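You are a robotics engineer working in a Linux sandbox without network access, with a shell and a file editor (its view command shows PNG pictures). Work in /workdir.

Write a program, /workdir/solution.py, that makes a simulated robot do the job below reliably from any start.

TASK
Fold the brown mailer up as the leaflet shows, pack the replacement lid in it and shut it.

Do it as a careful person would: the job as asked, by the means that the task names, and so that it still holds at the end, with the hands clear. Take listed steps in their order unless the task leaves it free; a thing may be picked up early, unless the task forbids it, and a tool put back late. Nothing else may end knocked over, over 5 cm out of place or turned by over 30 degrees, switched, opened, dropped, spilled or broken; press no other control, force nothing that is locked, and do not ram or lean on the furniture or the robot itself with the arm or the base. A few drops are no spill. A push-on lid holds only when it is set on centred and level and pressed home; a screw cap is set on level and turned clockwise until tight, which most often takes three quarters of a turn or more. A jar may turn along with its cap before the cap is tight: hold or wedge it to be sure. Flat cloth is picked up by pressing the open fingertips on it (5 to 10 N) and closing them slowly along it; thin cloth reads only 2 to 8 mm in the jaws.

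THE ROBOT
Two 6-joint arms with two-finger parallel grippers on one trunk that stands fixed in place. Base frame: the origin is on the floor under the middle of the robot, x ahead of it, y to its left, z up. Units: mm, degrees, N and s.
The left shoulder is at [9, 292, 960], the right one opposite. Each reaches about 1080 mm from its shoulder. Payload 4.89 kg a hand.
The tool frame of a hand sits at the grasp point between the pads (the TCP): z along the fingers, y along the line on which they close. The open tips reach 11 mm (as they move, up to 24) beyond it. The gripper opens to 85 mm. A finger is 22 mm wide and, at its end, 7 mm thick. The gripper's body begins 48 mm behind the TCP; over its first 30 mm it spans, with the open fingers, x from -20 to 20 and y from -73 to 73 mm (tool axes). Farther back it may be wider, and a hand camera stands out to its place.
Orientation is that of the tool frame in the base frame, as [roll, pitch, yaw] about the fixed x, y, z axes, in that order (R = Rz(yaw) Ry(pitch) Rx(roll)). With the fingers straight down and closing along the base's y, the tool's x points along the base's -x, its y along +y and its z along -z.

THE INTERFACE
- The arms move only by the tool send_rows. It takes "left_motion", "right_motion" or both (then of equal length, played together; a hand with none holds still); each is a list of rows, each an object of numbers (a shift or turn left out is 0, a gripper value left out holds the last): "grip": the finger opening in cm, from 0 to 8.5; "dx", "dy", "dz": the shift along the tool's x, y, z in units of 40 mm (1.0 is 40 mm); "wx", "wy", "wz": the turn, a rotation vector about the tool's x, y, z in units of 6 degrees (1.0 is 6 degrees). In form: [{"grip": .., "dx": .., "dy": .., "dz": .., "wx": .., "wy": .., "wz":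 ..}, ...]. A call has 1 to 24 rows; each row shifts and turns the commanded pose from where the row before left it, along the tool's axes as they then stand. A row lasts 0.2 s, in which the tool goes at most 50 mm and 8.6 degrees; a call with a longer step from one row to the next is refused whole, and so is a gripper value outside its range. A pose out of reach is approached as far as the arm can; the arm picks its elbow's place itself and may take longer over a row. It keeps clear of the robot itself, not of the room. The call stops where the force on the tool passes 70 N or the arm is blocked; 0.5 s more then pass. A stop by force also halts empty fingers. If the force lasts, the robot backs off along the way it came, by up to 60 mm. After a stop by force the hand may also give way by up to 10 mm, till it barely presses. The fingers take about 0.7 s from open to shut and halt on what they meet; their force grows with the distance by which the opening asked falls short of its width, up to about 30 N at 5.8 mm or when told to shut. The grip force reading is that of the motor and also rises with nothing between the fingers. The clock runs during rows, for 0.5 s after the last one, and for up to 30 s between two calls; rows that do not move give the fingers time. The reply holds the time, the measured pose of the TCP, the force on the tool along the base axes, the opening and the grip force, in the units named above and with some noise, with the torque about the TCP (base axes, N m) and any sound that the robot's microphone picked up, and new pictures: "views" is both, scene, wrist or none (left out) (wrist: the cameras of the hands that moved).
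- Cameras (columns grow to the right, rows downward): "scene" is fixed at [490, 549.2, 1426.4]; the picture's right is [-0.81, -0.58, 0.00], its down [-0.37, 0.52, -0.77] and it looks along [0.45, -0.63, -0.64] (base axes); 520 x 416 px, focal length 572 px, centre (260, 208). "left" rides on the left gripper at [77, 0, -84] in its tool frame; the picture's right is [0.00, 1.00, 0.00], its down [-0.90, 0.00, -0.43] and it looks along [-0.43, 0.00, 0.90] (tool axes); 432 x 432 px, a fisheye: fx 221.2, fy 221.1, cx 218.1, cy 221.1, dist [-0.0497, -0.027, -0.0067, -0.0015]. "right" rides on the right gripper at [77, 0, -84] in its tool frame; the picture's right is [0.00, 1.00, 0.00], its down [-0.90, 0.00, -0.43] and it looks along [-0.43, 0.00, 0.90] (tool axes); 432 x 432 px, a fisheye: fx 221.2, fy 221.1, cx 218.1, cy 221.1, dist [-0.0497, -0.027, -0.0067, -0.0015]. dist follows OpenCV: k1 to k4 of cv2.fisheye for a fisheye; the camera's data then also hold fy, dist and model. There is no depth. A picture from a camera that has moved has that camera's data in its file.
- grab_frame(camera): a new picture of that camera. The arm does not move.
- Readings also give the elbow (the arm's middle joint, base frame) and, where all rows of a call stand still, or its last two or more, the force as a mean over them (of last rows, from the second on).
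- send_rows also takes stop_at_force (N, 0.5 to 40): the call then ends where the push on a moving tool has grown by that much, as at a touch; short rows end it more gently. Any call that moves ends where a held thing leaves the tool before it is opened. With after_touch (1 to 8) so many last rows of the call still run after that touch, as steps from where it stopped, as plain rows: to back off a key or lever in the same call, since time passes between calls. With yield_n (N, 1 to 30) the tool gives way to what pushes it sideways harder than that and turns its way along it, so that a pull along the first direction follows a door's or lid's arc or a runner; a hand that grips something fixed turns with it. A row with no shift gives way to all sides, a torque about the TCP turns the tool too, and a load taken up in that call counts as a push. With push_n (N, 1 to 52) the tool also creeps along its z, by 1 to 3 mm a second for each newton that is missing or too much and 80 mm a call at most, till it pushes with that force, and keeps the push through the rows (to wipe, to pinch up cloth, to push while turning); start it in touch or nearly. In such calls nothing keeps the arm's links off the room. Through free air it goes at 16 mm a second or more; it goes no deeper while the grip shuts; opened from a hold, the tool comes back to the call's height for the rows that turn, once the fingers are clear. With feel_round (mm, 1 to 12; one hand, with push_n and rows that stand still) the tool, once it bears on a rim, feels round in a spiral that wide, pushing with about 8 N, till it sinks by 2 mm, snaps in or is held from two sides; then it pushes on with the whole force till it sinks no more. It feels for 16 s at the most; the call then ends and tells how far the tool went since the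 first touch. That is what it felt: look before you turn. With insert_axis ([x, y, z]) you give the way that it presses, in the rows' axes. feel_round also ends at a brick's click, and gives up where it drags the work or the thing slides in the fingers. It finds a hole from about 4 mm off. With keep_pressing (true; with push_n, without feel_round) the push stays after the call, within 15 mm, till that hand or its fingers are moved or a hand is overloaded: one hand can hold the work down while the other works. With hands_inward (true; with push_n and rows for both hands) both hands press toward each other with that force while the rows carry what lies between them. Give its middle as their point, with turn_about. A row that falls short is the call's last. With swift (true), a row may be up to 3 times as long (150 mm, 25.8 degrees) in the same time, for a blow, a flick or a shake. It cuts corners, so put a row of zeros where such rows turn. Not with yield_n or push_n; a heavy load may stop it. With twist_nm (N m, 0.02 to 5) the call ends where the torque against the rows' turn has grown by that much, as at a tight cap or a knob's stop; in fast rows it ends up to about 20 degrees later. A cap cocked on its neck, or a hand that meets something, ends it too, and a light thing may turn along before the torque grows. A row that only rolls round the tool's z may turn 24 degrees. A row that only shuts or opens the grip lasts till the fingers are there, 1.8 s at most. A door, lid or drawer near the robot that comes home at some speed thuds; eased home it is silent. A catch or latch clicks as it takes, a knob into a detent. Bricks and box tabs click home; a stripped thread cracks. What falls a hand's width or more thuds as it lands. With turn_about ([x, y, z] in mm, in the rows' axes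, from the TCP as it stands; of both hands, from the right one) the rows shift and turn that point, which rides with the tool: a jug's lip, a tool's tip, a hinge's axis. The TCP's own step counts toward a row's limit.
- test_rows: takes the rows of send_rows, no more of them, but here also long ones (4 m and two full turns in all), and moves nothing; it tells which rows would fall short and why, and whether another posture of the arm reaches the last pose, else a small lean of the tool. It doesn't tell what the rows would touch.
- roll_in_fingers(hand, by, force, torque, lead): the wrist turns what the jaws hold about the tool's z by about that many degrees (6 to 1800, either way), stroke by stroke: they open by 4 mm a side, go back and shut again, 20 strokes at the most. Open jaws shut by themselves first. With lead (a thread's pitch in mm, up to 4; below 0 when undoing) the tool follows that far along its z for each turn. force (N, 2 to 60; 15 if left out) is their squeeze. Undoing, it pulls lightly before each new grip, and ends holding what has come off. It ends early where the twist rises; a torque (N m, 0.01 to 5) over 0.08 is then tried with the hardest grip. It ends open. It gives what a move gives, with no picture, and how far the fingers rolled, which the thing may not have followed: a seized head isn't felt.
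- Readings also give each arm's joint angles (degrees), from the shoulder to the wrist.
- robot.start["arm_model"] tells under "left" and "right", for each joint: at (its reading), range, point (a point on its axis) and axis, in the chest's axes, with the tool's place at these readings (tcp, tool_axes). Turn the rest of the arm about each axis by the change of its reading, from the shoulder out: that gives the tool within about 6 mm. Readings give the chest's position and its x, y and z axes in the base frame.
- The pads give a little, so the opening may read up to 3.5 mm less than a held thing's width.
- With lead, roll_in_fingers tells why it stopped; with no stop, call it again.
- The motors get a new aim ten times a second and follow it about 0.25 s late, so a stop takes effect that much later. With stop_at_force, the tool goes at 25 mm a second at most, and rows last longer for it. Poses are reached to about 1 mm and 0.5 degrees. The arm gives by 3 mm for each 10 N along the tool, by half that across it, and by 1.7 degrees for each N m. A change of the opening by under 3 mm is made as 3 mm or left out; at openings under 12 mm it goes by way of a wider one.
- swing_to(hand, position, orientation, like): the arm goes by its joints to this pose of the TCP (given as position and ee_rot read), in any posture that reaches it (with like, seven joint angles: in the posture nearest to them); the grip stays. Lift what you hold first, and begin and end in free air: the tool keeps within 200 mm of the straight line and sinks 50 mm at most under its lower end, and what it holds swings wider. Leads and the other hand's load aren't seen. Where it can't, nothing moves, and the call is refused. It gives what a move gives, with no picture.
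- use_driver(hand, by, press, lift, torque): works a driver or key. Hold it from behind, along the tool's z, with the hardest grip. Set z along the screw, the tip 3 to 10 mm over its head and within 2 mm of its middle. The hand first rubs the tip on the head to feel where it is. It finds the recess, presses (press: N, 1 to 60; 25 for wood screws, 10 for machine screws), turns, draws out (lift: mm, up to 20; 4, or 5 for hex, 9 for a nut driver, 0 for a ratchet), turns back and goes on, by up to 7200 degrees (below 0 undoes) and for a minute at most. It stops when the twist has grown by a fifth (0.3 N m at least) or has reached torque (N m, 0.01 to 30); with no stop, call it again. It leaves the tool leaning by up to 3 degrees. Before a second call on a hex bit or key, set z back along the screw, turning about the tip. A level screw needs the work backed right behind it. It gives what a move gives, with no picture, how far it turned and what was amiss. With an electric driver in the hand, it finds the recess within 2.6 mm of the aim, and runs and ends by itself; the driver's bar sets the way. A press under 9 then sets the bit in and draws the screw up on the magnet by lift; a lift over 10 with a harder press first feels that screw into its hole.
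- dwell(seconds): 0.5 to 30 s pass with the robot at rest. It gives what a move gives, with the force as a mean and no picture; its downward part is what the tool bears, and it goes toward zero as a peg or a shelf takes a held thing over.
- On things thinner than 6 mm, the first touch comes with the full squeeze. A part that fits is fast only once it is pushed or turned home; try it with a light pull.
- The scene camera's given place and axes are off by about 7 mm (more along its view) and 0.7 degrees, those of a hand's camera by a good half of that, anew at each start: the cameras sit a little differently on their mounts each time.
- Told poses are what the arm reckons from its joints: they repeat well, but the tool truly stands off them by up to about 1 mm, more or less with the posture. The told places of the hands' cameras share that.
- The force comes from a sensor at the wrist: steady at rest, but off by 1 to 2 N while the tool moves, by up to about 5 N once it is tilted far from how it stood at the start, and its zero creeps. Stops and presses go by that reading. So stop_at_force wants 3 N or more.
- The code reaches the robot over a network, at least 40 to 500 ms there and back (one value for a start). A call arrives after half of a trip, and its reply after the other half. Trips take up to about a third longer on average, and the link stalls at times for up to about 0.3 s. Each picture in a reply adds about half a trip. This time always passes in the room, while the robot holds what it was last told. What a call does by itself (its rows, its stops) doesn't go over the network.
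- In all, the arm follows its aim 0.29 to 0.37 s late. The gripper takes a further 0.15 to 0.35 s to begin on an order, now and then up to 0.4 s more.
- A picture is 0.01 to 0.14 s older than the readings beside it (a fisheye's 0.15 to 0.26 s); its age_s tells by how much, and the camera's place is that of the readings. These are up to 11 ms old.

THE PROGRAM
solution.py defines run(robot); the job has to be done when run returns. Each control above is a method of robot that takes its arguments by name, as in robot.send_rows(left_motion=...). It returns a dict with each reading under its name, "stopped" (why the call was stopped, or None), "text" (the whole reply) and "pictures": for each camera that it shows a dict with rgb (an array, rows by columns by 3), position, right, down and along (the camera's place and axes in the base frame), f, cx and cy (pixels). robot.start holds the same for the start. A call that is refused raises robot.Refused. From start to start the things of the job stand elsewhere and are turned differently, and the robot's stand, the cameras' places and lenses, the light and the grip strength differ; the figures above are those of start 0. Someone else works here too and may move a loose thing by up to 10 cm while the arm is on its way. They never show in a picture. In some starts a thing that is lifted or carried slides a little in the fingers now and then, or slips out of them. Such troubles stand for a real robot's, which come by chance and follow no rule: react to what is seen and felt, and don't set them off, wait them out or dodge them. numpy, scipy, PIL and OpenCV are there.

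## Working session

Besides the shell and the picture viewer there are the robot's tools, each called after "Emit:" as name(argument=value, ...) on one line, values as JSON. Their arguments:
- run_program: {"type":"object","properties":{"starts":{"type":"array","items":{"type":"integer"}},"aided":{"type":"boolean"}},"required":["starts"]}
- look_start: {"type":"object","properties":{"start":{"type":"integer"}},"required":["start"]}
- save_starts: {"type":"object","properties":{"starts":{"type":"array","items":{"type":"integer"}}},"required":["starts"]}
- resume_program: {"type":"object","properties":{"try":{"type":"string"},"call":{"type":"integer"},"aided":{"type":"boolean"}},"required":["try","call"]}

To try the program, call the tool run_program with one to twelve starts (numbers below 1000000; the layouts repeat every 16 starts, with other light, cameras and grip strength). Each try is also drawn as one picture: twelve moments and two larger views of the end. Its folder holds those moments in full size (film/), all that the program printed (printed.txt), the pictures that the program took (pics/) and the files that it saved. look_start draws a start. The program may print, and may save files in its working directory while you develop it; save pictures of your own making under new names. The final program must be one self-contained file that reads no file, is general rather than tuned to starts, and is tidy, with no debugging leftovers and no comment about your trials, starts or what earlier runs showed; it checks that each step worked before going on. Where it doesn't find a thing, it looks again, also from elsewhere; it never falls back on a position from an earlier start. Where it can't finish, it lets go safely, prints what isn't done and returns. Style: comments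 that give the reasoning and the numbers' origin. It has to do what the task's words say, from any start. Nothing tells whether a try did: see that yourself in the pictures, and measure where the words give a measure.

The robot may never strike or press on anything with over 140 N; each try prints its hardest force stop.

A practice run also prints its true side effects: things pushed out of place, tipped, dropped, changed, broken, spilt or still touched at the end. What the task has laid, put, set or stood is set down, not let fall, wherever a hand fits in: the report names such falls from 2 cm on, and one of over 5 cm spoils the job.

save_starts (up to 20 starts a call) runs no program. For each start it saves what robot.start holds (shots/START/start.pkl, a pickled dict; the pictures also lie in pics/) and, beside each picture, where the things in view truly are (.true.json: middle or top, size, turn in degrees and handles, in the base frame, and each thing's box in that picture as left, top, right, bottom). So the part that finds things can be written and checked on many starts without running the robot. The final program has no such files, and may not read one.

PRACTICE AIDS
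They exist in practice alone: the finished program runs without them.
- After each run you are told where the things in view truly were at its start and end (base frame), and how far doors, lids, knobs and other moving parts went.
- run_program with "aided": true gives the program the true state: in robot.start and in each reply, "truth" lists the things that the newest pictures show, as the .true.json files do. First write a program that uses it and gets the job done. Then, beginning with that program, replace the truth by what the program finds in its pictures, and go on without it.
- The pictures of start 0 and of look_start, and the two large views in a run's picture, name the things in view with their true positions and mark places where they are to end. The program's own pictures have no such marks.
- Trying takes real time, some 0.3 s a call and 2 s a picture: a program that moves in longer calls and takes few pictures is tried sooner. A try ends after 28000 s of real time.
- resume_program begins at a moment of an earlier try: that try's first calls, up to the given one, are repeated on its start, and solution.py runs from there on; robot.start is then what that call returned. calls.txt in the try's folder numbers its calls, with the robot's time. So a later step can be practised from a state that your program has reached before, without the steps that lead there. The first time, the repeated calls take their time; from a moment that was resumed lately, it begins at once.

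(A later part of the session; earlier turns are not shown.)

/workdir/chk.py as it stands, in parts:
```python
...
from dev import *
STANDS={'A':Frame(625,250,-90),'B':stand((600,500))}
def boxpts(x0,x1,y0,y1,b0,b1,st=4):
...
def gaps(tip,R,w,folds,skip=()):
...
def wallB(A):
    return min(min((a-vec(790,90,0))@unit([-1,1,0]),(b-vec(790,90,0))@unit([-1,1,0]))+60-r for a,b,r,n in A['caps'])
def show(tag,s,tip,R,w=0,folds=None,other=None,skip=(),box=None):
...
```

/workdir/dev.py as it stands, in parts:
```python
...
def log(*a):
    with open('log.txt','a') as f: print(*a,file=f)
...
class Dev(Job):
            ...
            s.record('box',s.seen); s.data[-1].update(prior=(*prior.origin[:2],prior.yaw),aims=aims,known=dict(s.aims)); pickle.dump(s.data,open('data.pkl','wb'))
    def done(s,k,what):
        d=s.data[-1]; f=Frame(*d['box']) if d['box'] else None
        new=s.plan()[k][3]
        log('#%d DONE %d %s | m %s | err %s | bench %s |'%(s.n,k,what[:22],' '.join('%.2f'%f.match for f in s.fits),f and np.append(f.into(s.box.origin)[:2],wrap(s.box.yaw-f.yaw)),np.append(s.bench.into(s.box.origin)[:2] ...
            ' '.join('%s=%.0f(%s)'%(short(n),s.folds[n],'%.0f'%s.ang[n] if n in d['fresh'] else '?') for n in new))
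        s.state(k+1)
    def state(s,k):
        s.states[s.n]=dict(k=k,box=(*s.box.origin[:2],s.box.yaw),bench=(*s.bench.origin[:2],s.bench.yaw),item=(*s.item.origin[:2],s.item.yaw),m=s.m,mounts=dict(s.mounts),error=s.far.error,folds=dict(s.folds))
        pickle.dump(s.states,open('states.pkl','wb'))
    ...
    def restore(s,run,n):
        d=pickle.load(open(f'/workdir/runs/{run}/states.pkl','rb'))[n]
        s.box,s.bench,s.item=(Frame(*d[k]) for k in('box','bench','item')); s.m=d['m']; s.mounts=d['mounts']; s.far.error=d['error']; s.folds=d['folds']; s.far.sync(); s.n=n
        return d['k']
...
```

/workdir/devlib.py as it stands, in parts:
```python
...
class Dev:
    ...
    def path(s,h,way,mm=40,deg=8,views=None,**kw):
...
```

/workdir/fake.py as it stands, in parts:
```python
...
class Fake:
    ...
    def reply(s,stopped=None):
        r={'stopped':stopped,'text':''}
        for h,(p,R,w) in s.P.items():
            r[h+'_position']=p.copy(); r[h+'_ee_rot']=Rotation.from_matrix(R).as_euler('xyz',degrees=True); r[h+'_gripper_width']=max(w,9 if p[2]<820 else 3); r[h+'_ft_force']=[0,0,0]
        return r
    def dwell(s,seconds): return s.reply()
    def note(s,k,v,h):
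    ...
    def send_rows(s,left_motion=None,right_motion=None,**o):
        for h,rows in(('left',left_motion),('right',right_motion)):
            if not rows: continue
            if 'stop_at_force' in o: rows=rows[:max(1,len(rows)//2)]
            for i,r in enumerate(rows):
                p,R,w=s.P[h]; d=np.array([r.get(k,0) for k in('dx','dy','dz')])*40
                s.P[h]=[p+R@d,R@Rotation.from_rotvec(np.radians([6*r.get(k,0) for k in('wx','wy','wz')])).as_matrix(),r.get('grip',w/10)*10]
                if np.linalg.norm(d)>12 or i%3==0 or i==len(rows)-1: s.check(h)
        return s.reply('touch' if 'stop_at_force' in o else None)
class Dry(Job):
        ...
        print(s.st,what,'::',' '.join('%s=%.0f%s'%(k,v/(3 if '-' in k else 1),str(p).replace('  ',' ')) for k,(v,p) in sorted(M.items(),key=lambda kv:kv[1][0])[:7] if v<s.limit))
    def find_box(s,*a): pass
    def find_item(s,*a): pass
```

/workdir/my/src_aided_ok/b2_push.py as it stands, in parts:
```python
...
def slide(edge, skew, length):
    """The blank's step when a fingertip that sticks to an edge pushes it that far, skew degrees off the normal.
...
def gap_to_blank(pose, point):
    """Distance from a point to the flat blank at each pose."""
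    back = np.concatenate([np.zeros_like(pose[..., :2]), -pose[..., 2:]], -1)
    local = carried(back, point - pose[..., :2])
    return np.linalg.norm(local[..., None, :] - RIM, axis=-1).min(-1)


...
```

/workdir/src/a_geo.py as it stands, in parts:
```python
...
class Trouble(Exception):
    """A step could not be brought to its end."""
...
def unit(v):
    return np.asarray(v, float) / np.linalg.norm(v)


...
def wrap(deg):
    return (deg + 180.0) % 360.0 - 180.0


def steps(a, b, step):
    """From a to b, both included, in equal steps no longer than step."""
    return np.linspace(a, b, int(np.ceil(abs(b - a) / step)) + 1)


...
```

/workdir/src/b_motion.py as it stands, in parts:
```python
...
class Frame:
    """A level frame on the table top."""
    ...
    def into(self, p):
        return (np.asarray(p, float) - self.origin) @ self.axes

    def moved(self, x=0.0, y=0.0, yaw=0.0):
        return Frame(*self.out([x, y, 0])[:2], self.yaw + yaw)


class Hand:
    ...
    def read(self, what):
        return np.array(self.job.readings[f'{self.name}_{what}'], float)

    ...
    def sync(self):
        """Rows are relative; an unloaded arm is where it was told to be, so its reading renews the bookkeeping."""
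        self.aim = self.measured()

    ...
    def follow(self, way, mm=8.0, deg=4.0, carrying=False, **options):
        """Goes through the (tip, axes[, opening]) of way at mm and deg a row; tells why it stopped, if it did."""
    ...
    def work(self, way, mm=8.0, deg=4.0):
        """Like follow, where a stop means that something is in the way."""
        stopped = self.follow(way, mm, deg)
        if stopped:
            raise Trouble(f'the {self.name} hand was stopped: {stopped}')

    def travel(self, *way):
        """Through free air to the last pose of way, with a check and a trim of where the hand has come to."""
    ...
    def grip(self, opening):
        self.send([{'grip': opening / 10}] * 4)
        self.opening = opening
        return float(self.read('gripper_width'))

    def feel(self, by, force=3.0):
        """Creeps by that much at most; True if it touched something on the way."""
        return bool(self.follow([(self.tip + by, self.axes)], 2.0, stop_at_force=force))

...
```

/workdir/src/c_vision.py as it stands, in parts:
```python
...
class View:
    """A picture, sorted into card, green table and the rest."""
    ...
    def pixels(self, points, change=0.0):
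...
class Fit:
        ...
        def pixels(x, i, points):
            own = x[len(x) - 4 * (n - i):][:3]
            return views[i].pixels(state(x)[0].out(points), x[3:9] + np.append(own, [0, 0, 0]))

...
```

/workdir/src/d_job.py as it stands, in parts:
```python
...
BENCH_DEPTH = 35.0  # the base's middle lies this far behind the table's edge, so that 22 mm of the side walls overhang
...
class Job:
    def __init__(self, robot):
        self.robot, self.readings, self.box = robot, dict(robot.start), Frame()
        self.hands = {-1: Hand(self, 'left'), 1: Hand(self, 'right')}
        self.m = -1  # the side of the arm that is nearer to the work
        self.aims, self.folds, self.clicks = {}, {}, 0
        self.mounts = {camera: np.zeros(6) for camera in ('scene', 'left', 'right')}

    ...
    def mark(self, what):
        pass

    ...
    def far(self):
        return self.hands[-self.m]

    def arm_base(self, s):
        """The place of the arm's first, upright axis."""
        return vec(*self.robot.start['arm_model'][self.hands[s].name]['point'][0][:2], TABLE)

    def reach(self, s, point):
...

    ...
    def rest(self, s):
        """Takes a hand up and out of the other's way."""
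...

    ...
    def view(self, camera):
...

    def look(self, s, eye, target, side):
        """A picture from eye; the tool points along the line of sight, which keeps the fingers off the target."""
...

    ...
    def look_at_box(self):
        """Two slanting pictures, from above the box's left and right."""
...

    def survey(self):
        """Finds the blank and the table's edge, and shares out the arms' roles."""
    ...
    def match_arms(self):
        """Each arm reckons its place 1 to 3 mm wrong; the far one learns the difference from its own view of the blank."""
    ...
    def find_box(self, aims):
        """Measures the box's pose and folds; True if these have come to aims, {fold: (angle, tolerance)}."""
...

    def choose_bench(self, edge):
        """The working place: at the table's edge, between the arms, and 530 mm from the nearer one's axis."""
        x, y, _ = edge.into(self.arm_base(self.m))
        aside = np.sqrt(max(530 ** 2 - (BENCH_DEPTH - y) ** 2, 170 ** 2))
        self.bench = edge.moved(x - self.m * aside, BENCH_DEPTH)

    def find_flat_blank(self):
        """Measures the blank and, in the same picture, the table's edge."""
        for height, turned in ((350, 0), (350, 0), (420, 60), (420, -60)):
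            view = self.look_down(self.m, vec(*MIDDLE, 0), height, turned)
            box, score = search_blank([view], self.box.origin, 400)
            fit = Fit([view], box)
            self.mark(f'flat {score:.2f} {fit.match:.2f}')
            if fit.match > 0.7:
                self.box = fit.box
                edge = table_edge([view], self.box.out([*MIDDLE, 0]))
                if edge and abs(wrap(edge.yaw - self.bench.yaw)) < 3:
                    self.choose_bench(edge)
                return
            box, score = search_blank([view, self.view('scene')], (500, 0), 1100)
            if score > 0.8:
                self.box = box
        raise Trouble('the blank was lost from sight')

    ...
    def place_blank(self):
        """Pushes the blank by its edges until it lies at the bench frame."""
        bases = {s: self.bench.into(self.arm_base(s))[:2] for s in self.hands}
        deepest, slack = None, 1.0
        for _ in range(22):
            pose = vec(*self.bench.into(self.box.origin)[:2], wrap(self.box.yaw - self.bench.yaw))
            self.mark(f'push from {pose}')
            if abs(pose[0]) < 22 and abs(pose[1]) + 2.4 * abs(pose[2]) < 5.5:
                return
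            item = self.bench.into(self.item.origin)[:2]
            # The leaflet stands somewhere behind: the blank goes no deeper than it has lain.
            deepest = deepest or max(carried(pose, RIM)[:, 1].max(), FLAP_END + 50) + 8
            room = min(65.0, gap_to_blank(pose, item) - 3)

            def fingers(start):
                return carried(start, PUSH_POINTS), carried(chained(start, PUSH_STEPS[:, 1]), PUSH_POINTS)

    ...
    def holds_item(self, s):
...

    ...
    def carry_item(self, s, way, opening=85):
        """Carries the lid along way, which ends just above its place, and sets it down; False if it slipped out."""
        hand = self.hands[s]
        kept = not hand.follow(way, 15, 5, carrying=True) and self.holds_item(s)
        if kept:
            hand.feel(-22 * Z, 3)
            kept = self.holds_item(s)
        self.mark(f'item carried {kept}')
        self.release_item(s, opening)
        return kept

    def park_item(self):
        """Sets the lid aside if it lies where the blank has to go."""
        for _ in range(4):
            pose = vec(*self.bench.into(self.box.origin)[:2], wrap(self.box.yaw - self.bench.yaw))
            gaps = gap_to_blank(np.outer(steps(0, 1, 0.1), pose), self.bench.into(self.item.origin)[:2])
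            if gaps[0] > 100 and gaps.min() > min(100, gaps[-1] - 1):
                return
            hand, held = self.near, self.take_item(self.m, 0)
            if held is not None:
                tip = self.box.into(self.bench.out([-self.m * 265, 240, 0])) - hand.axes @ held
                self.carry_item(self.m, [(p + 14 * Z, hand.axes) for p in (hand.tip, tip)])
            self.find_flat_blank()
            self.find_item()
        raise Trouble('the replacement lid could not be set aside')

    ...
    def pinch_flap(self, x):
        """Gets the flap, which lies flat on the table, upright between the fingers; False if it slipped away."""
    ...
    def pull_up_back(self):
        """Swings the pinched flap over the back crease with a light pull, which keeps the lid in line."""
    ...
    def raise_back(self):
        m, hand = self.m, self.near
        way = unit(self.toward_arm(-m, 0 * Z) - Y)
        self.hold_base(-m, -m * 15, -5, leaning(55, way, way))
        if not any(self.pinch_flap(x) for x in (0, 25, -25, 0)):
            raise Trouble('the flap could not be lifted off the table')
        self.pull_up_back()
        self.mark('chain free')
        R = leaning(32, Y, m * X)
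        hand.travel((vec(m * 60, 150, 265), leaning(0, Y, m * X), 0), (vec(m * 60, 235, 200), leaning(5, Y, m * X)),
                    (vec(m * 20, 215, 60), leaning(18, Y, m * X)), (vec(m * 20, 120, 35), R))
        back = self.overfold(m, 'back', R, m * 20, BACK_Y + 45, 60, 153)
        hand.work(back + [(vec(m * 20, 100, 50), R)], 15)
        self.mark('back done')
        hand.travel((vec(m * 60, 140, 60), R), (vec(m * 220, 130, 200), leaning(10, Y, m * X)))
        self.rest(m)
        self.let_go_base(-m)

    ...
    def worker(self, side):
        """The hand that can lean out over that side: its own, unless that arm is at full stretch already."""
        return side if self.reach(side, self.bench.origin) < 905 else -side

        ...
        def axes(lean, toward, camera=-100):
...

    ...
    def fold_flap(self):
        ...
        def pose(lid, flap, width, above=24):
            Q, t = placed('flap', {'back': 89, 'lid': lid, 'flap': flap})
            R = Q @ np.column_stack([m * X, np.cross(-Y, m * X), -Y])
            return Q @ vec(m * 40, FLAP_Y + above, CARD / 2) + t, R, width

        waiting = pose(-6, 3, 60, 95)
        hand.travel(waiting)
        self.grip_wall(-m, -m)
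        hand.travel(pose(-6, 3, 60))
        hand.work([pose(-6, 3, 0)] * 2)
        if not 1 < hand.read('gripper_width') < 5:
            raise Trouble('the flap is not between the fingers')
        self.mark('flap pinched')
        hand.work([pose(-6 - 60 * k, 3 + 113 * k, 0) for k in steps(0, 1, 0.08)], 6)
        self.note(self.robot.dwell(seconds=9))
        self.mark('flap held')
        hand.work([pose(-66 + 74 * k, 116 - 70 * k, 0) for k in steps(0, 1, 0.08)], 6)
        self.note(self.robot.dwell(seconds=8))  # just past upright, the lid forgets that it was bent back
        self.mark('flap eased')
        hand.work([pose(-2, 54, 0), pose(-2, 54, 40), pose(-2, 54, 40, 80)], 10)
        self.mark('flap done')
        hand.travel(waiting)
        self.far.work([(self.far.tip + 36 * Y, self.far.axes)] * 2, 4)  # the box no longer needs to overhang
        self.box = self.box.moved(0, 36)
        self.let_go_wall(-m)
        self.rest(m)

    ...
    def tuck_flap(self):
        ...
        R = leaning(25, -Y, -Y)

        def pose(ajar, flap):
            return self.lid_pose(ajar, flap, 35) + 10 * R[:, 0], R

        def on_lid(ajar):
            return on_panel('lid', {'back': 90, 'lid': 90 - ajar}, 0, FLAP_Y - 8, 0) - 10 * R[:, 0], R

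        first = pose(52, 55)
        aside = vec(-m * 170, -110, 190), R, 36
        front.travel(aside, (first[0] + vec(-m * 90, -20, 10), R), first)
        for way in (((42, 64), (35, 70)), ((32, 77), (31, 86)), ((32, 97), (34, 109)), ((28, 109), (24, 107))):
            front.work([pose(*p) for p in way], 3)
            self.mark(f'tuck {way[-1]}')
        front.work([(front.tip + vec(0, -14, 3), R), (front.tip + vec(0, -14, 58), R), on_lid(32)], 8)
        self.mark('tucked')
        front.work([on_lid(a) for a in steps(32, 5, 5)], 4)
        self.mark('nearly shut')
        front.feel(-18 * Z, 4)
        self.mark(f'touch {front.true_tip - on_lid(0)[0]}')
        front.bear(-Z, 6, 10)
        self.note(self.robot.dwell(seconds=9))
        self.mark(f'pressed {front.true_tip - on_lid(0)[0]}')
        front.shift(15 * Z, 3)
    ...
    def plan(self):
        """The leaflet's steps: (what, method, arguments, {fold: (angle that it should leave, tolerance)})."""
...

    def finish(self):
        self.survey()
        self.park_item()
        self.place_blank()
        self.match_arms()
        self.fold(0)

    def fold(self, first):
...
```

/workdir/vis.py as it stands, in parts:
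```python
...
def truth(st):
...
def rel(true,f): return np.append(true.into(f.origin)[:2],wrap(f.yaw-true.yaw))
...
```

View /workdir/my/a.png

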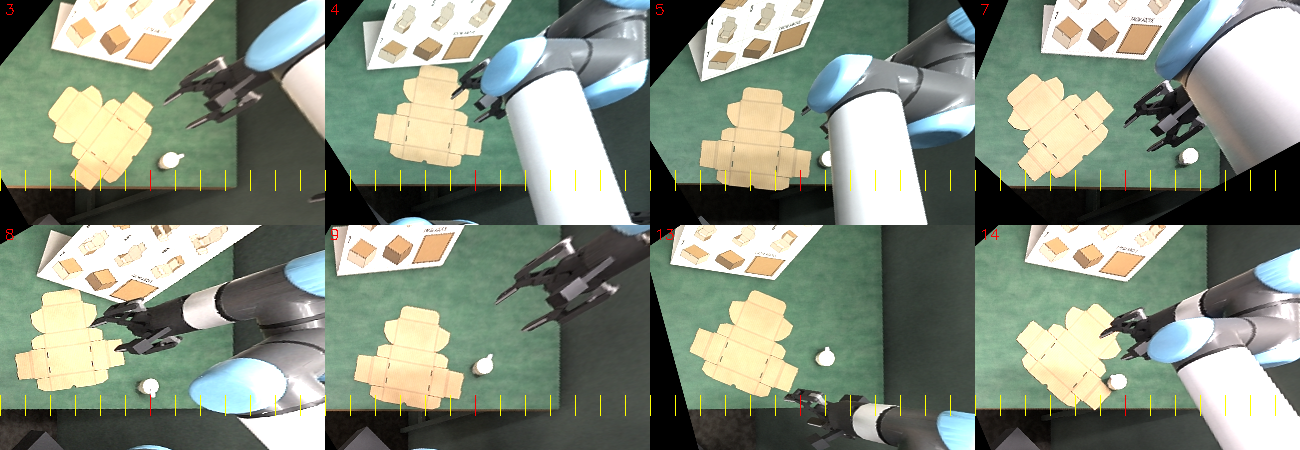

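```bash
cd /workdir
python - <<'E'
s=open('/workdir/src/d_job.py').read()
s=s.replace("""        return side if self.reach(side, self.bench.origin) < 905 else -side""","""        return side if self.bench.into(self.arm_base(side))[1] > -700 else -side""")
s=s.replace("""            if gaps[0] > 100 and gaps.min() > min(100, gaps[-1] - 1):
                return
""","""            if gaps.min() > 95 or self.reach(self.m, self.item.origin) > 900:
                return
""").replace("[-self.m * 265, 240, 0]","[-self.m * 215, 280, 0]")
open('/workdir/src/d_job.py','w').write(s)
s=open('/workdir/chk.py').read()
s=s.replace("STANDS={'A':Frame(625,250,-90),'B':stand((600,500))}","STANDS={'A':Frame(625,250,-90),'B':Frame(587,364,-45),'C':Frame(578,308,-45)}")
s=s.replace("""    return min(min((a-vec(790,90,0))@unit([-1,1,0]),(b-vec(790,90,0))@unit([-1,1,0]))+60-r for a,b,r,n in A['caps'])""",
"""    return min(WALL[0]-max(a@unit([1,-1,0]),b@unit([1,-1,0]))-r for a,b,r,n in A['caps'])
WALL=[516]""")
open('/workdir/chk.py','w').write(s)
s=open('/workdir/fake.py').read()
s=s.replace("s.st=st\n","s.st=st; WALL[0]=516 if st=='B' else 536\n")
s=s.replace("    def find_box(s,*a): pass\n","    def find_box(s,*a): s.look_at_box(); s.rest(s.m)\n    def view(s,c): return None\n")
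s=s.replace("    def dwell(s,seconds)","    def grab_frame(s,camera): return s.reply()\n    def dwell(s,seconds)")
s=s.replace("return s.reply('touch' if 'stop_at_force' in o else None)","return {**s.reply('touch' if 'stop_at_force' in o else None),'text':'heard: click, click'}")
s+='''
def dry_all(st,only=None,panels=False):
    j=Dry(st); j.robot.panels=panels; j.mark=lambda w:None
    for h in j.hands.values(): h.bear=lambda *a:True
    for k,(what,step,how,aims) in enumerate(j.plan()):
        if k!=11 and (only is None or k in only):
            step(*how); Dry.mark(j,f'{k} {what[:16]}')
        if k==10 and only is not None and 10 not in only: j.box=j.box.moved(0,36)
        j.folds.update({n:a[0] for n,a in aims.items()})
    return j
'''
open('/workdir/fake.py','w').write(s)
E
cat > t1.py <<'E'
from fake import *
for st in sys.argv[1]:
    j=dry_all(st)
    j.look_at_box(); j.look(j.m, vec(j.m * 40, 160, 235), vec(j.m * 40, 90, 0), j.m * X); j.rest(j.m); Dry.mark(j,'look')
E
(python t1.py C > o1.txt & python t1.py BA > o2.txt; wait; cat o1.txt o2.txt | cut -c1-250)
```

```text
C 0 raising the back :: 
C 1 raising the fron :: 
C 2 folding the firs :: l:wall=-16[128 48 23]
C 3 folding the othe :: l:hands=19[-63 -30 27]
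C 4 raising a side w :: 
C 5 raising a side w :: 
C 6 rolling a side w :: l:wall=9[245  0 41] l:hands=11[82 0 12] l:arms w2.w2=15[82 0 12]
C 7 rolling a side w :: 
C 8 folding a wing :: l:wall=0[142 56 106]
C 9 folding a wing :: 
C 10 folding the tuck :: 
C 12 lowering the lid :: 
C 13 tucking the flap :: r:wall=7[ 170 -110 190]
C look :: 
B 0 raising the back :: 
B 1 raising the fron :: 
B 2 folding the firs :: l:wall=-3[128 48 23]
B 3 folding the othe :: l:hands=19[-63 -30 27]
B 4 raising a side w :: 
B 5 raising a side w :: 
B 6 rolling a side w :: l:hands=11[82 0 12] l:arms w2.w2=12[82 0 12] l:wall=23[245  0 41]
B 7 rolling a side w :: 
B 8 folding a wing :: l:wall=14[142 56 106]
B 9 folding a wing :: 
B 10 folding the tuck :: 
B 12 lowering the lid :: 
B 13 tucking the flap :: r:wall=13[ 170 -110 190]
B look :: 
A 0 raising the back :: 
A 1 raising the fron :: 
A 2 folding the firs :: 
A 3 folding the othe :: l:hands=18[-63 -30 27]
A 4 raising a side w :: 
A 5 raising a side w :: 
A 6 rolling a side w :: r:hands=11[82 0 12]
A 7 rolling a side w :: 
A 8 folding a wing :: 
A 9 folding a wing :: 
A 10 folding the tuck :: 
A 12 lowering the lid :: 
A 13 tucking the flap :: 
A look :: 
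```

```bash
cd /workdir && cat > t1.py <<'E'
from vis import *
rows=[]
for run,i,k,b in (('064_start4',0,1,(577.6,306.2,-44.7)),('060_start5',5,1,(588,369,-45)),('061_start7',0,1,(587,366,-44.9))):
    d=pickle.load(open(f'runs/{run}/data.pkl','rb'))[i]; v=View(*d['views'][k]); b=Frame(*b); row=[]
    for z in (0,-740):
        g=np.mgrid[100:500:1.0,(100 if z==0 else -300):(-200 if z==0 else -600):-1.0].transpose(2,1,0)
        im=(v.at(v.rgb,v.pixels(b.out(np.dstack([g,np.full(g.shape[:2],z)]))))*(1.3 if z==0 else 3)).clip(0,255).astype(np.uint8)
        for x in range(100,500,50): cv2.line(im,(x-100,0),(x-100,20),(255,255,0) if x!=350 else (255,0,0))
        row.append(im)
    rows.append(np.vstack(row))
cv2.imwrite('my/a.png',np.hstack(rows)[...,::-1])
E
python t1.py
```

```text
(no output)
```

View /workdir/my/a.png

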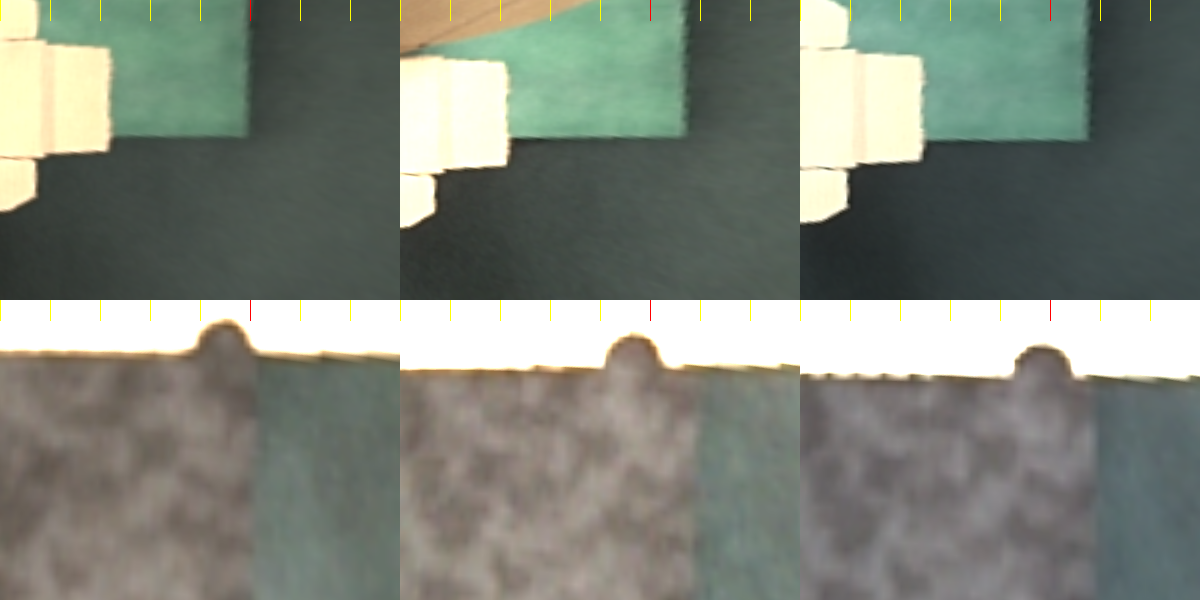

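```bash
cd /workdir && cat > t1.py <<'E'
from vis import *
L=pickle.load(open('my/benches.pkl','rb'))
for st in (3,4,5,7,8,9,13,14):
    S=pickle.load(open(f'shots/{st}/start.pkl','rb')); b=Frame(*L[st]); o=[]
    for v in [View(*kv) for kv in S['pictures'].items()]:
        g=np.mgrid[200:500:2.0,0:400:20.0,0:1].T[0]
        gr=v.at(v.green,v.pixels(b.out(g))); dk=v.at(v.rgb[...,1],v.pixels(b.out(g)))
        e=[g[0,np.argmin(np.diff(cv2.blur(r[None],(3,1))[0])),0]+1 for r,q in zip(dk,gr) if q[:30].mean()>.7]
        o.append((v.name,np.round(np.percentile(e,[25,50,75])).tolist() if e else None))
    print(st,o)
E
python t1.py; cat > t2.py <<'E'
from fake import *
import fake
dx=float(sys.argv[1]); STANDS['C']=STANDS['C'].moved(dx)
j=dry_all('C'); j.look_at_box(); j.look(j.m, vec(j.m * 40, 160, 235), vec(j.m * 40, 90, 0), j.m * X); j.rest(j.m); Dry.mark(j,'look')
E
sed -i 's/516 if st==.B. else 536/555 if st=="B" else 548/' fake.py
(python t2.py -40 > o1.txt & python t2.py -65 > o2.txt; wait; cat o1.txt o2.txt | grep -v ':: $' | cut -c1-250)
```

```text
3 [('scene', [344.0, 345.0, 345.0]), ('right', [385.0, 385.0, 385.0]), ('left', [330.0, 397.0, 399.0])]
4 [('scene', None), ('right', [339.0, 341.0, 341.0]), ('left', [340.0, 347.0, 348.0])]
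5 [('scene', None), ('right', None), ('left', [385.0, 385.0, 385.0])]
7 [('scene', [346.0, 378.0, 405.0]), ('right', [297.0, 383.0, 383.0]), ('left', [314.0, 387.0, 388.0])]
8 [('scene', [316.0, 331.0, 434.0]), ('right', [357.0, 357.0, 357.0]), ('left', [373.0, 379.0, 383.0])]
9 [('scene', [333.0, 337.0, 337.0]), ('right', [351.0, 351.0, 351.0]), ('left', [339.0, 347.0, 349.0])]
13 [('scene', [329.0, 331.0, 332.0]), ('right', [349.0, 349.0, 349.0]), ('left', [292.0, 319.0, 321.0])]
14 [('scene', [260.0, 298.0, 337.0]), ('right', [353.0, 353.0, 353.0]), ('left', [260.0, 271.0, 294.0])]
C 2 folding the firs :: l:arms link.w1=24[ 118 -106  20]
C 3 folding the othe :: l:near=15[-105  21  24] l:hands=19[-63 -30 27]
C 6 rolling a side w :: l:hands=11[82 0 12] l:arms w2.w2=13[82 0 12]
C 2 folding the firs :: l:arms link.w1=18[ 118 -106  20]
C 3 folding the othe :: l:near=-2[-105  21  24] l:hands=19[-63 -30 27]
C 4 raising a side w :: l:near=21[-142 -82  6]
C 6 rolling a side w :: l:hands=11[82 0 12] l:arms w2.w2=12[82 0 12]
```

```bash
cd /workdir && python - <<'E'
s=open('/workdir/src/d_job.py').read()
a=s.index("    def choose_bench(self"); b=s.index("    def find_flat_blank(")
s=s[:a]+'''    def choose_bench(self, edge):
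        """The working place: at the table's edge, well between the arms, some 530 mm from the nearer one's axis."""
        (x, y, _), far = edge.into(self.arm_base(self.m)), edge.into(self.arm_base(-self.m))
        aside = np.clip(np.sqrt(max(530 ** 2 - (BENCH_DEPTH - y) ** 2, 0)), 175, abs(far[0] - x) - 175)
        self.bench = edge.moved(x - self.m * aside, BENCH_DEPTH)

'''+s[b:]
s=s.replace("abs(pose[0]) < 22 and","abs(pose[0]) < 14 and")
open('/workdir/src/d_job.py','w').write(s)
E
sed -i "s/'C':Frame(578,308,-45)/'C':Frame(559,327,-45)/" chk.py
cat > t1.py <<'E'
from vis import *
import fake
L=pickle.load(open('my/benches.pkl','rb'))
rng=np.random.default_rng(int(sys.argv[1]))
class P(Job):
    def rest(s,h): pass
    def push_blank(s,h,edge,skew,length):
        st=slide(edge,skew+rng.normal(0,4),max(length-1.5+rng.normal(0,.7),.01)); s.true=s.true.moved(*st); s.seq.append('%s%d'%('LxR'[h+1],length))
        s.gap=min(s.gap,gap_to_blank(vec(*s.true.origin[:2],s.true.yaw),s.item0.origin[:2])); s.deep=max(s.deep,s.bench.into(s.true.out(np.c_[RIM,0*RIM[:,0]]))[:,1].max())
    def find_flat_blank(s): s.box=s.true.moved(*rng.normal(0,[.5,.5,.15]))
for st in range(16):
    j=P(fake.Fake(st)); T=truth(st); m=T['brown mailer']; j.true=j.box=Frame(*m['centre'][:2],m['yaw']); j.choose_bench(Frame(*L[st]).moved(0,-35))
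    it=T.get('replacement lid',dict(centre=(840,288),yaw=-167)); j.item0=Frame(*it['centre'][:2],it['yaw']).moved(7); j.item=j.item0.moved(*rng.normal(0,8,2))
    pose=vec(*j.bench.into(j.box.origin)[:2],wrap(j.box.yaw-j.bench.yaw))
    gaps=gap_to_blank(np.outer(steps(0,1,.1),pose),j.bench.into(j.item.origin)[:2]); park=not(gaps.min()>95 or j.reach(-1,j.item.origin)>900)
    r0=j.reach(-1,j.item.origin)
    if park: j.item=j.item0=j.bench.moved(215,280)
    j.seq=[]; j.gap=999; j.deep=d0=j.bench.into(j.true.out(np.c_[RIM,0*RIM[:,0]]))[:,1].max()
    try: j.place_blank(); r='ok'
    except Trouble: r='FAIL %s'%rel(j.bench,j.true)
    print(st,pose,'gap0 %d'%gaps[-1],'reach %d'%r0,'park' if park else '',r,' '.join(j.seq),'gap %d deep %d/%d'%(j.gap,j.deep,d0))
E
(python t1.py 1 > o1.txt & python t1.py 2 > o2.txt; wait; cat o1.txt; grep FAIL o2.txt)
```

```text
0 [366.9 157.5  39.4] gap0 108 reach 1030  ok R161 R161 L126 L14 gap 160 deep 409/409
1 [358.2 110.7  16.4] gap0 102 reach 1085  ok R161 R161 L51 L51 L14 gap 224 deep 391/391
2 [139.8  73.8   8.5] gap0 114 reach 965  ok L126 L51 L19 gap 228 deep 354/354
3 [-133.9  151.7   52.6] gap0 112 reach 624 park ok L126 L161 L96 L26 gap 110 deep 371/371
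4 [-152.5  160.1   -9. ] gap0 157 reach 782 park ok L161 L51 L14 L26 gap 126 deep 440/440
5 [-202.    61.6   -6.1] gap0 61 reach 621 park ok L126 L71 L26 gap 121 deep 341/341
6 [259.5 183.4 -92.1] gap0 52 reach 1072  ok R96 R161 L161 L96 L96 L14 L10 gap 126 deep 399/399
7 [-243.2  169.8   42.8] gap0 319 reach 768 park ok L161 L71 L161 L96 L14 gap 130 deep 414/414
8 [-293.2  157.2    8.2] gap0 113 reach 542 park ok L161 L161 L36 L71 L14 gap 119 deep 437/437
9 [-235.6   91.   -10.1] gap0 69 reach 618 park ok L161 L71 L26 gap 122 deep 372/372
10 [336.4  95.1  23.1] gap0 78 reach 996  ok R126 R126 L71 L71 L19 gap 132 deep 371/371
11 [293.7 124.4  26.8] gap0 134 reach 1134  ok R126 R161 L51 L19 gap 246 deep 397/397
12 [217.3 100.  -20.3] gap0 103 reach 978  ok R161 L161 L14 L14 gap 197 deep 378/378
13 [-194.9  163.5  -22.8] gap0 106 reach 693 park ok L161 L10 L161 R19 L26 gap 120 deep 439/439
14 [-204.7  137.2  -42.4] gap0 30 reach 537 park ok L161 L126 L36 gap 116 deep 382/382
15 [252.2 131.1 -42.9] gap0 15 reach 920  ok R126 L161 L161 L26 L10 gap 62 deep 375/375
```

```bash
cd /workdir && python - <<'E'
s=open('/workdir/src/d_job.py').read()
a=s.index("    def finish(self")
s=s[:a]+'''    def back_off(self):
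        """Lets go of the card and draws both hands back along their fingers."""
        for hand in self.hands.values():
            width = float(hand.read('gripper_width'))
            if width > hand.opening + 1:
                hand.grip(min(width + 20, 85))
        for s, hand in self.hands.items():
            hand.sync()
            if hand.tip[2] < 200:
                hand.follow([(hand.tip - 140 * hand.axes[:, 2], hand.axes)], 10)
            if self.bench:
                self.rest(s)

    def prepare(self):
        self.survey()
        self.park_item()
        self.place_blank()
        self.match_arms()

    def carry_out(self, what, step, how, aims):
        """Does a step, and does it again unless the pictures then show its folds at their aims."""
        for _ in range(3):
            try:
                step(*how)
                done = self.find_box(aims)
            except Trouble as trouble:
                print(f'While {what}: {trouble}.')
                self.mark(f'trouble {trouble}')
                self.back_off()
                done = self.find_box(aims) and bool(aims)
            self.done(what, aims, done)
            if done:
                return self.aims.update(aims)
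        raise Trouble('it failed three times')

    def finish(self):
        self.to_do = ['bringing the blank to the edge of the table'] + [what for what, *_ in self.plan()]
        self.prepare()
        self.fold(0)

    def fold(self, first):
        for k, step in enumerate(self.plan()):
            self.k = k
            if k < first:
                self.aims.update(step[3])
                continue
            del self.to_do[0]
            self.carry_out(*step)


def run(robot):
    job = Job(robot)
    try:
        job.finish()
    except (Trouble, robot.Refused) as trouble:
        print(f'Stopped, as {trouble}.  Not done: {"; ".join(job.to_do)}.')
        try:
            job.back_off()
        except (Trouble, robot.Refused) as trouble:
            print(f'The hands may not be clear: {trouble}.')
'''
s=s.replace("""        self.aims, self.folds, self.clicks = {}, {}, 0
""","""        self.bench = self.item = None
        self.aims, self.folds, self.clicks, self.to_do = {}, {}, 0, []
""")
s=s.replace("""        kept = not hand.follow(way, 15, 5, carrying=True) and self.holds_item(s)
        if kept:
            hand.feel(-22 * Z, 3)
            kept = self.holds_item(s)
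""","""        stopped = hand.follow(way, 15, 5, carrying=True)
        if self.holds_item(s):
            hand.feel(-(hand.tip[2] + 2) * Z, 3)
        kept = not stopped and self.holds_item(s)
""")
s=s.replace("""        if not any(self.pinch_flap(x) for x in (0, 25, -25, 0)):
            raise Trouble('the flap could not be lifted off the table')
        self.pull_up_back()
""","""        if self.folds['back'] < 45:
            if not any(self.pinch_flap(x) for x in (0, 25, -25, 0)):
                raise Trouble('the flap could not be lifted off the table')
            self.pull_up_back()
""").replace("self.folds['back'] < 45","self.folds.get('back', 0) < 45")
s=s.replace("""        hand.travel(pose(-6, 3, 60))
        hand.work([pose(-6, 3, 0)] * 2)
""","""        hand.travel(pose(-6, self.folds['flap'], 60, 95), pose(-6, self.folds['flap'], 60))
        hand.work([pose(-6, 3, 0)] * 2)
""")
s=s.replace("""        self.far.work([(self.far.tip + 36 * Y, self.far.axes)] * 2, 4)  # the box no longer needs to overhang
        self.box = self.box.moved(0, 36)
""","""        inward = 36 - self.bench.into(self.box.origin)[1]  # the box no longer needs to overhang
        self.far.work([(self.far.tip + inward * Y, self.far.axes)] * 2, 4)
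        self.box = self.box.moved(0, inward)
""")
a=s.index("        first = pose(52, 55)"); b=s.index("        self.mark('tucked')")
s=s[:a]+'''        aside = vec(-m * 150, -110, 190), R, 36
        front.travel(aside)
        if self.folds['lid'] < 70:
            first = pose(52, 55)
            front.travel((first[0] + vec(-m * 90, -20, 10), R), first)
            front.work([pose(*p) for p in ((42, 64), (35, 70), (32, 77), (31, 86), (32, 97), (34, 109), (28, 109), (24, 107))], 3)
            front.work([(front.tip + vec(0, -14, 3), R), (front.tip + vec(0, -14, 58), R)], 8)
        front.work([on_lid(32)], 8)
'''+s[b:]
open('/workdir/src/d_job.py','w').write(s)
s=open('/workdir/dev.py').read()
s=s.replace("    def done(s,k,what):\n","    def done(s,what,new,ok):\n        k=s.k\n").replace("        new=s.plan()[k][3]\n","").replace("DONE %d %s | m","%s %d %s | m").replace("%(s.n,k,what[:22],","%(s.n,'DONE' if ok else 'FAILED',k,what[:14],").replace("s.state(k+1)","s.state(k+ok)")
s=s.replace("s.n=n\n","s.n=n; s.to_do=['']*20\n")
open('/workdir/dev.py','w').write(s)
E
cat > solution.py <<'E'
import sys; sys.path.insert(0,'/workdir')
from dev import *
def run(robot):
    j=Dev(robot); j.quiet=('flat 1','item close 1'); j.only=('survey','item ','flat','trouble','push from')
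    try: j.finish()
    except Trouble as e:
        log('TROUBLE',e); j.mark('trouble')
E
python t2.py 0 | grep -v ':: $'
```

```text
C 2 folding the firs :: l:wall=23[128 48 23]
C 3 folding the othe :: l:hands=19[-63 -30 27] l:near=25[-105  21  24]
C 6 rolling a side w :: l:hands=11[81 0 12] l:arms w2.w2=13[81 0 12]
```

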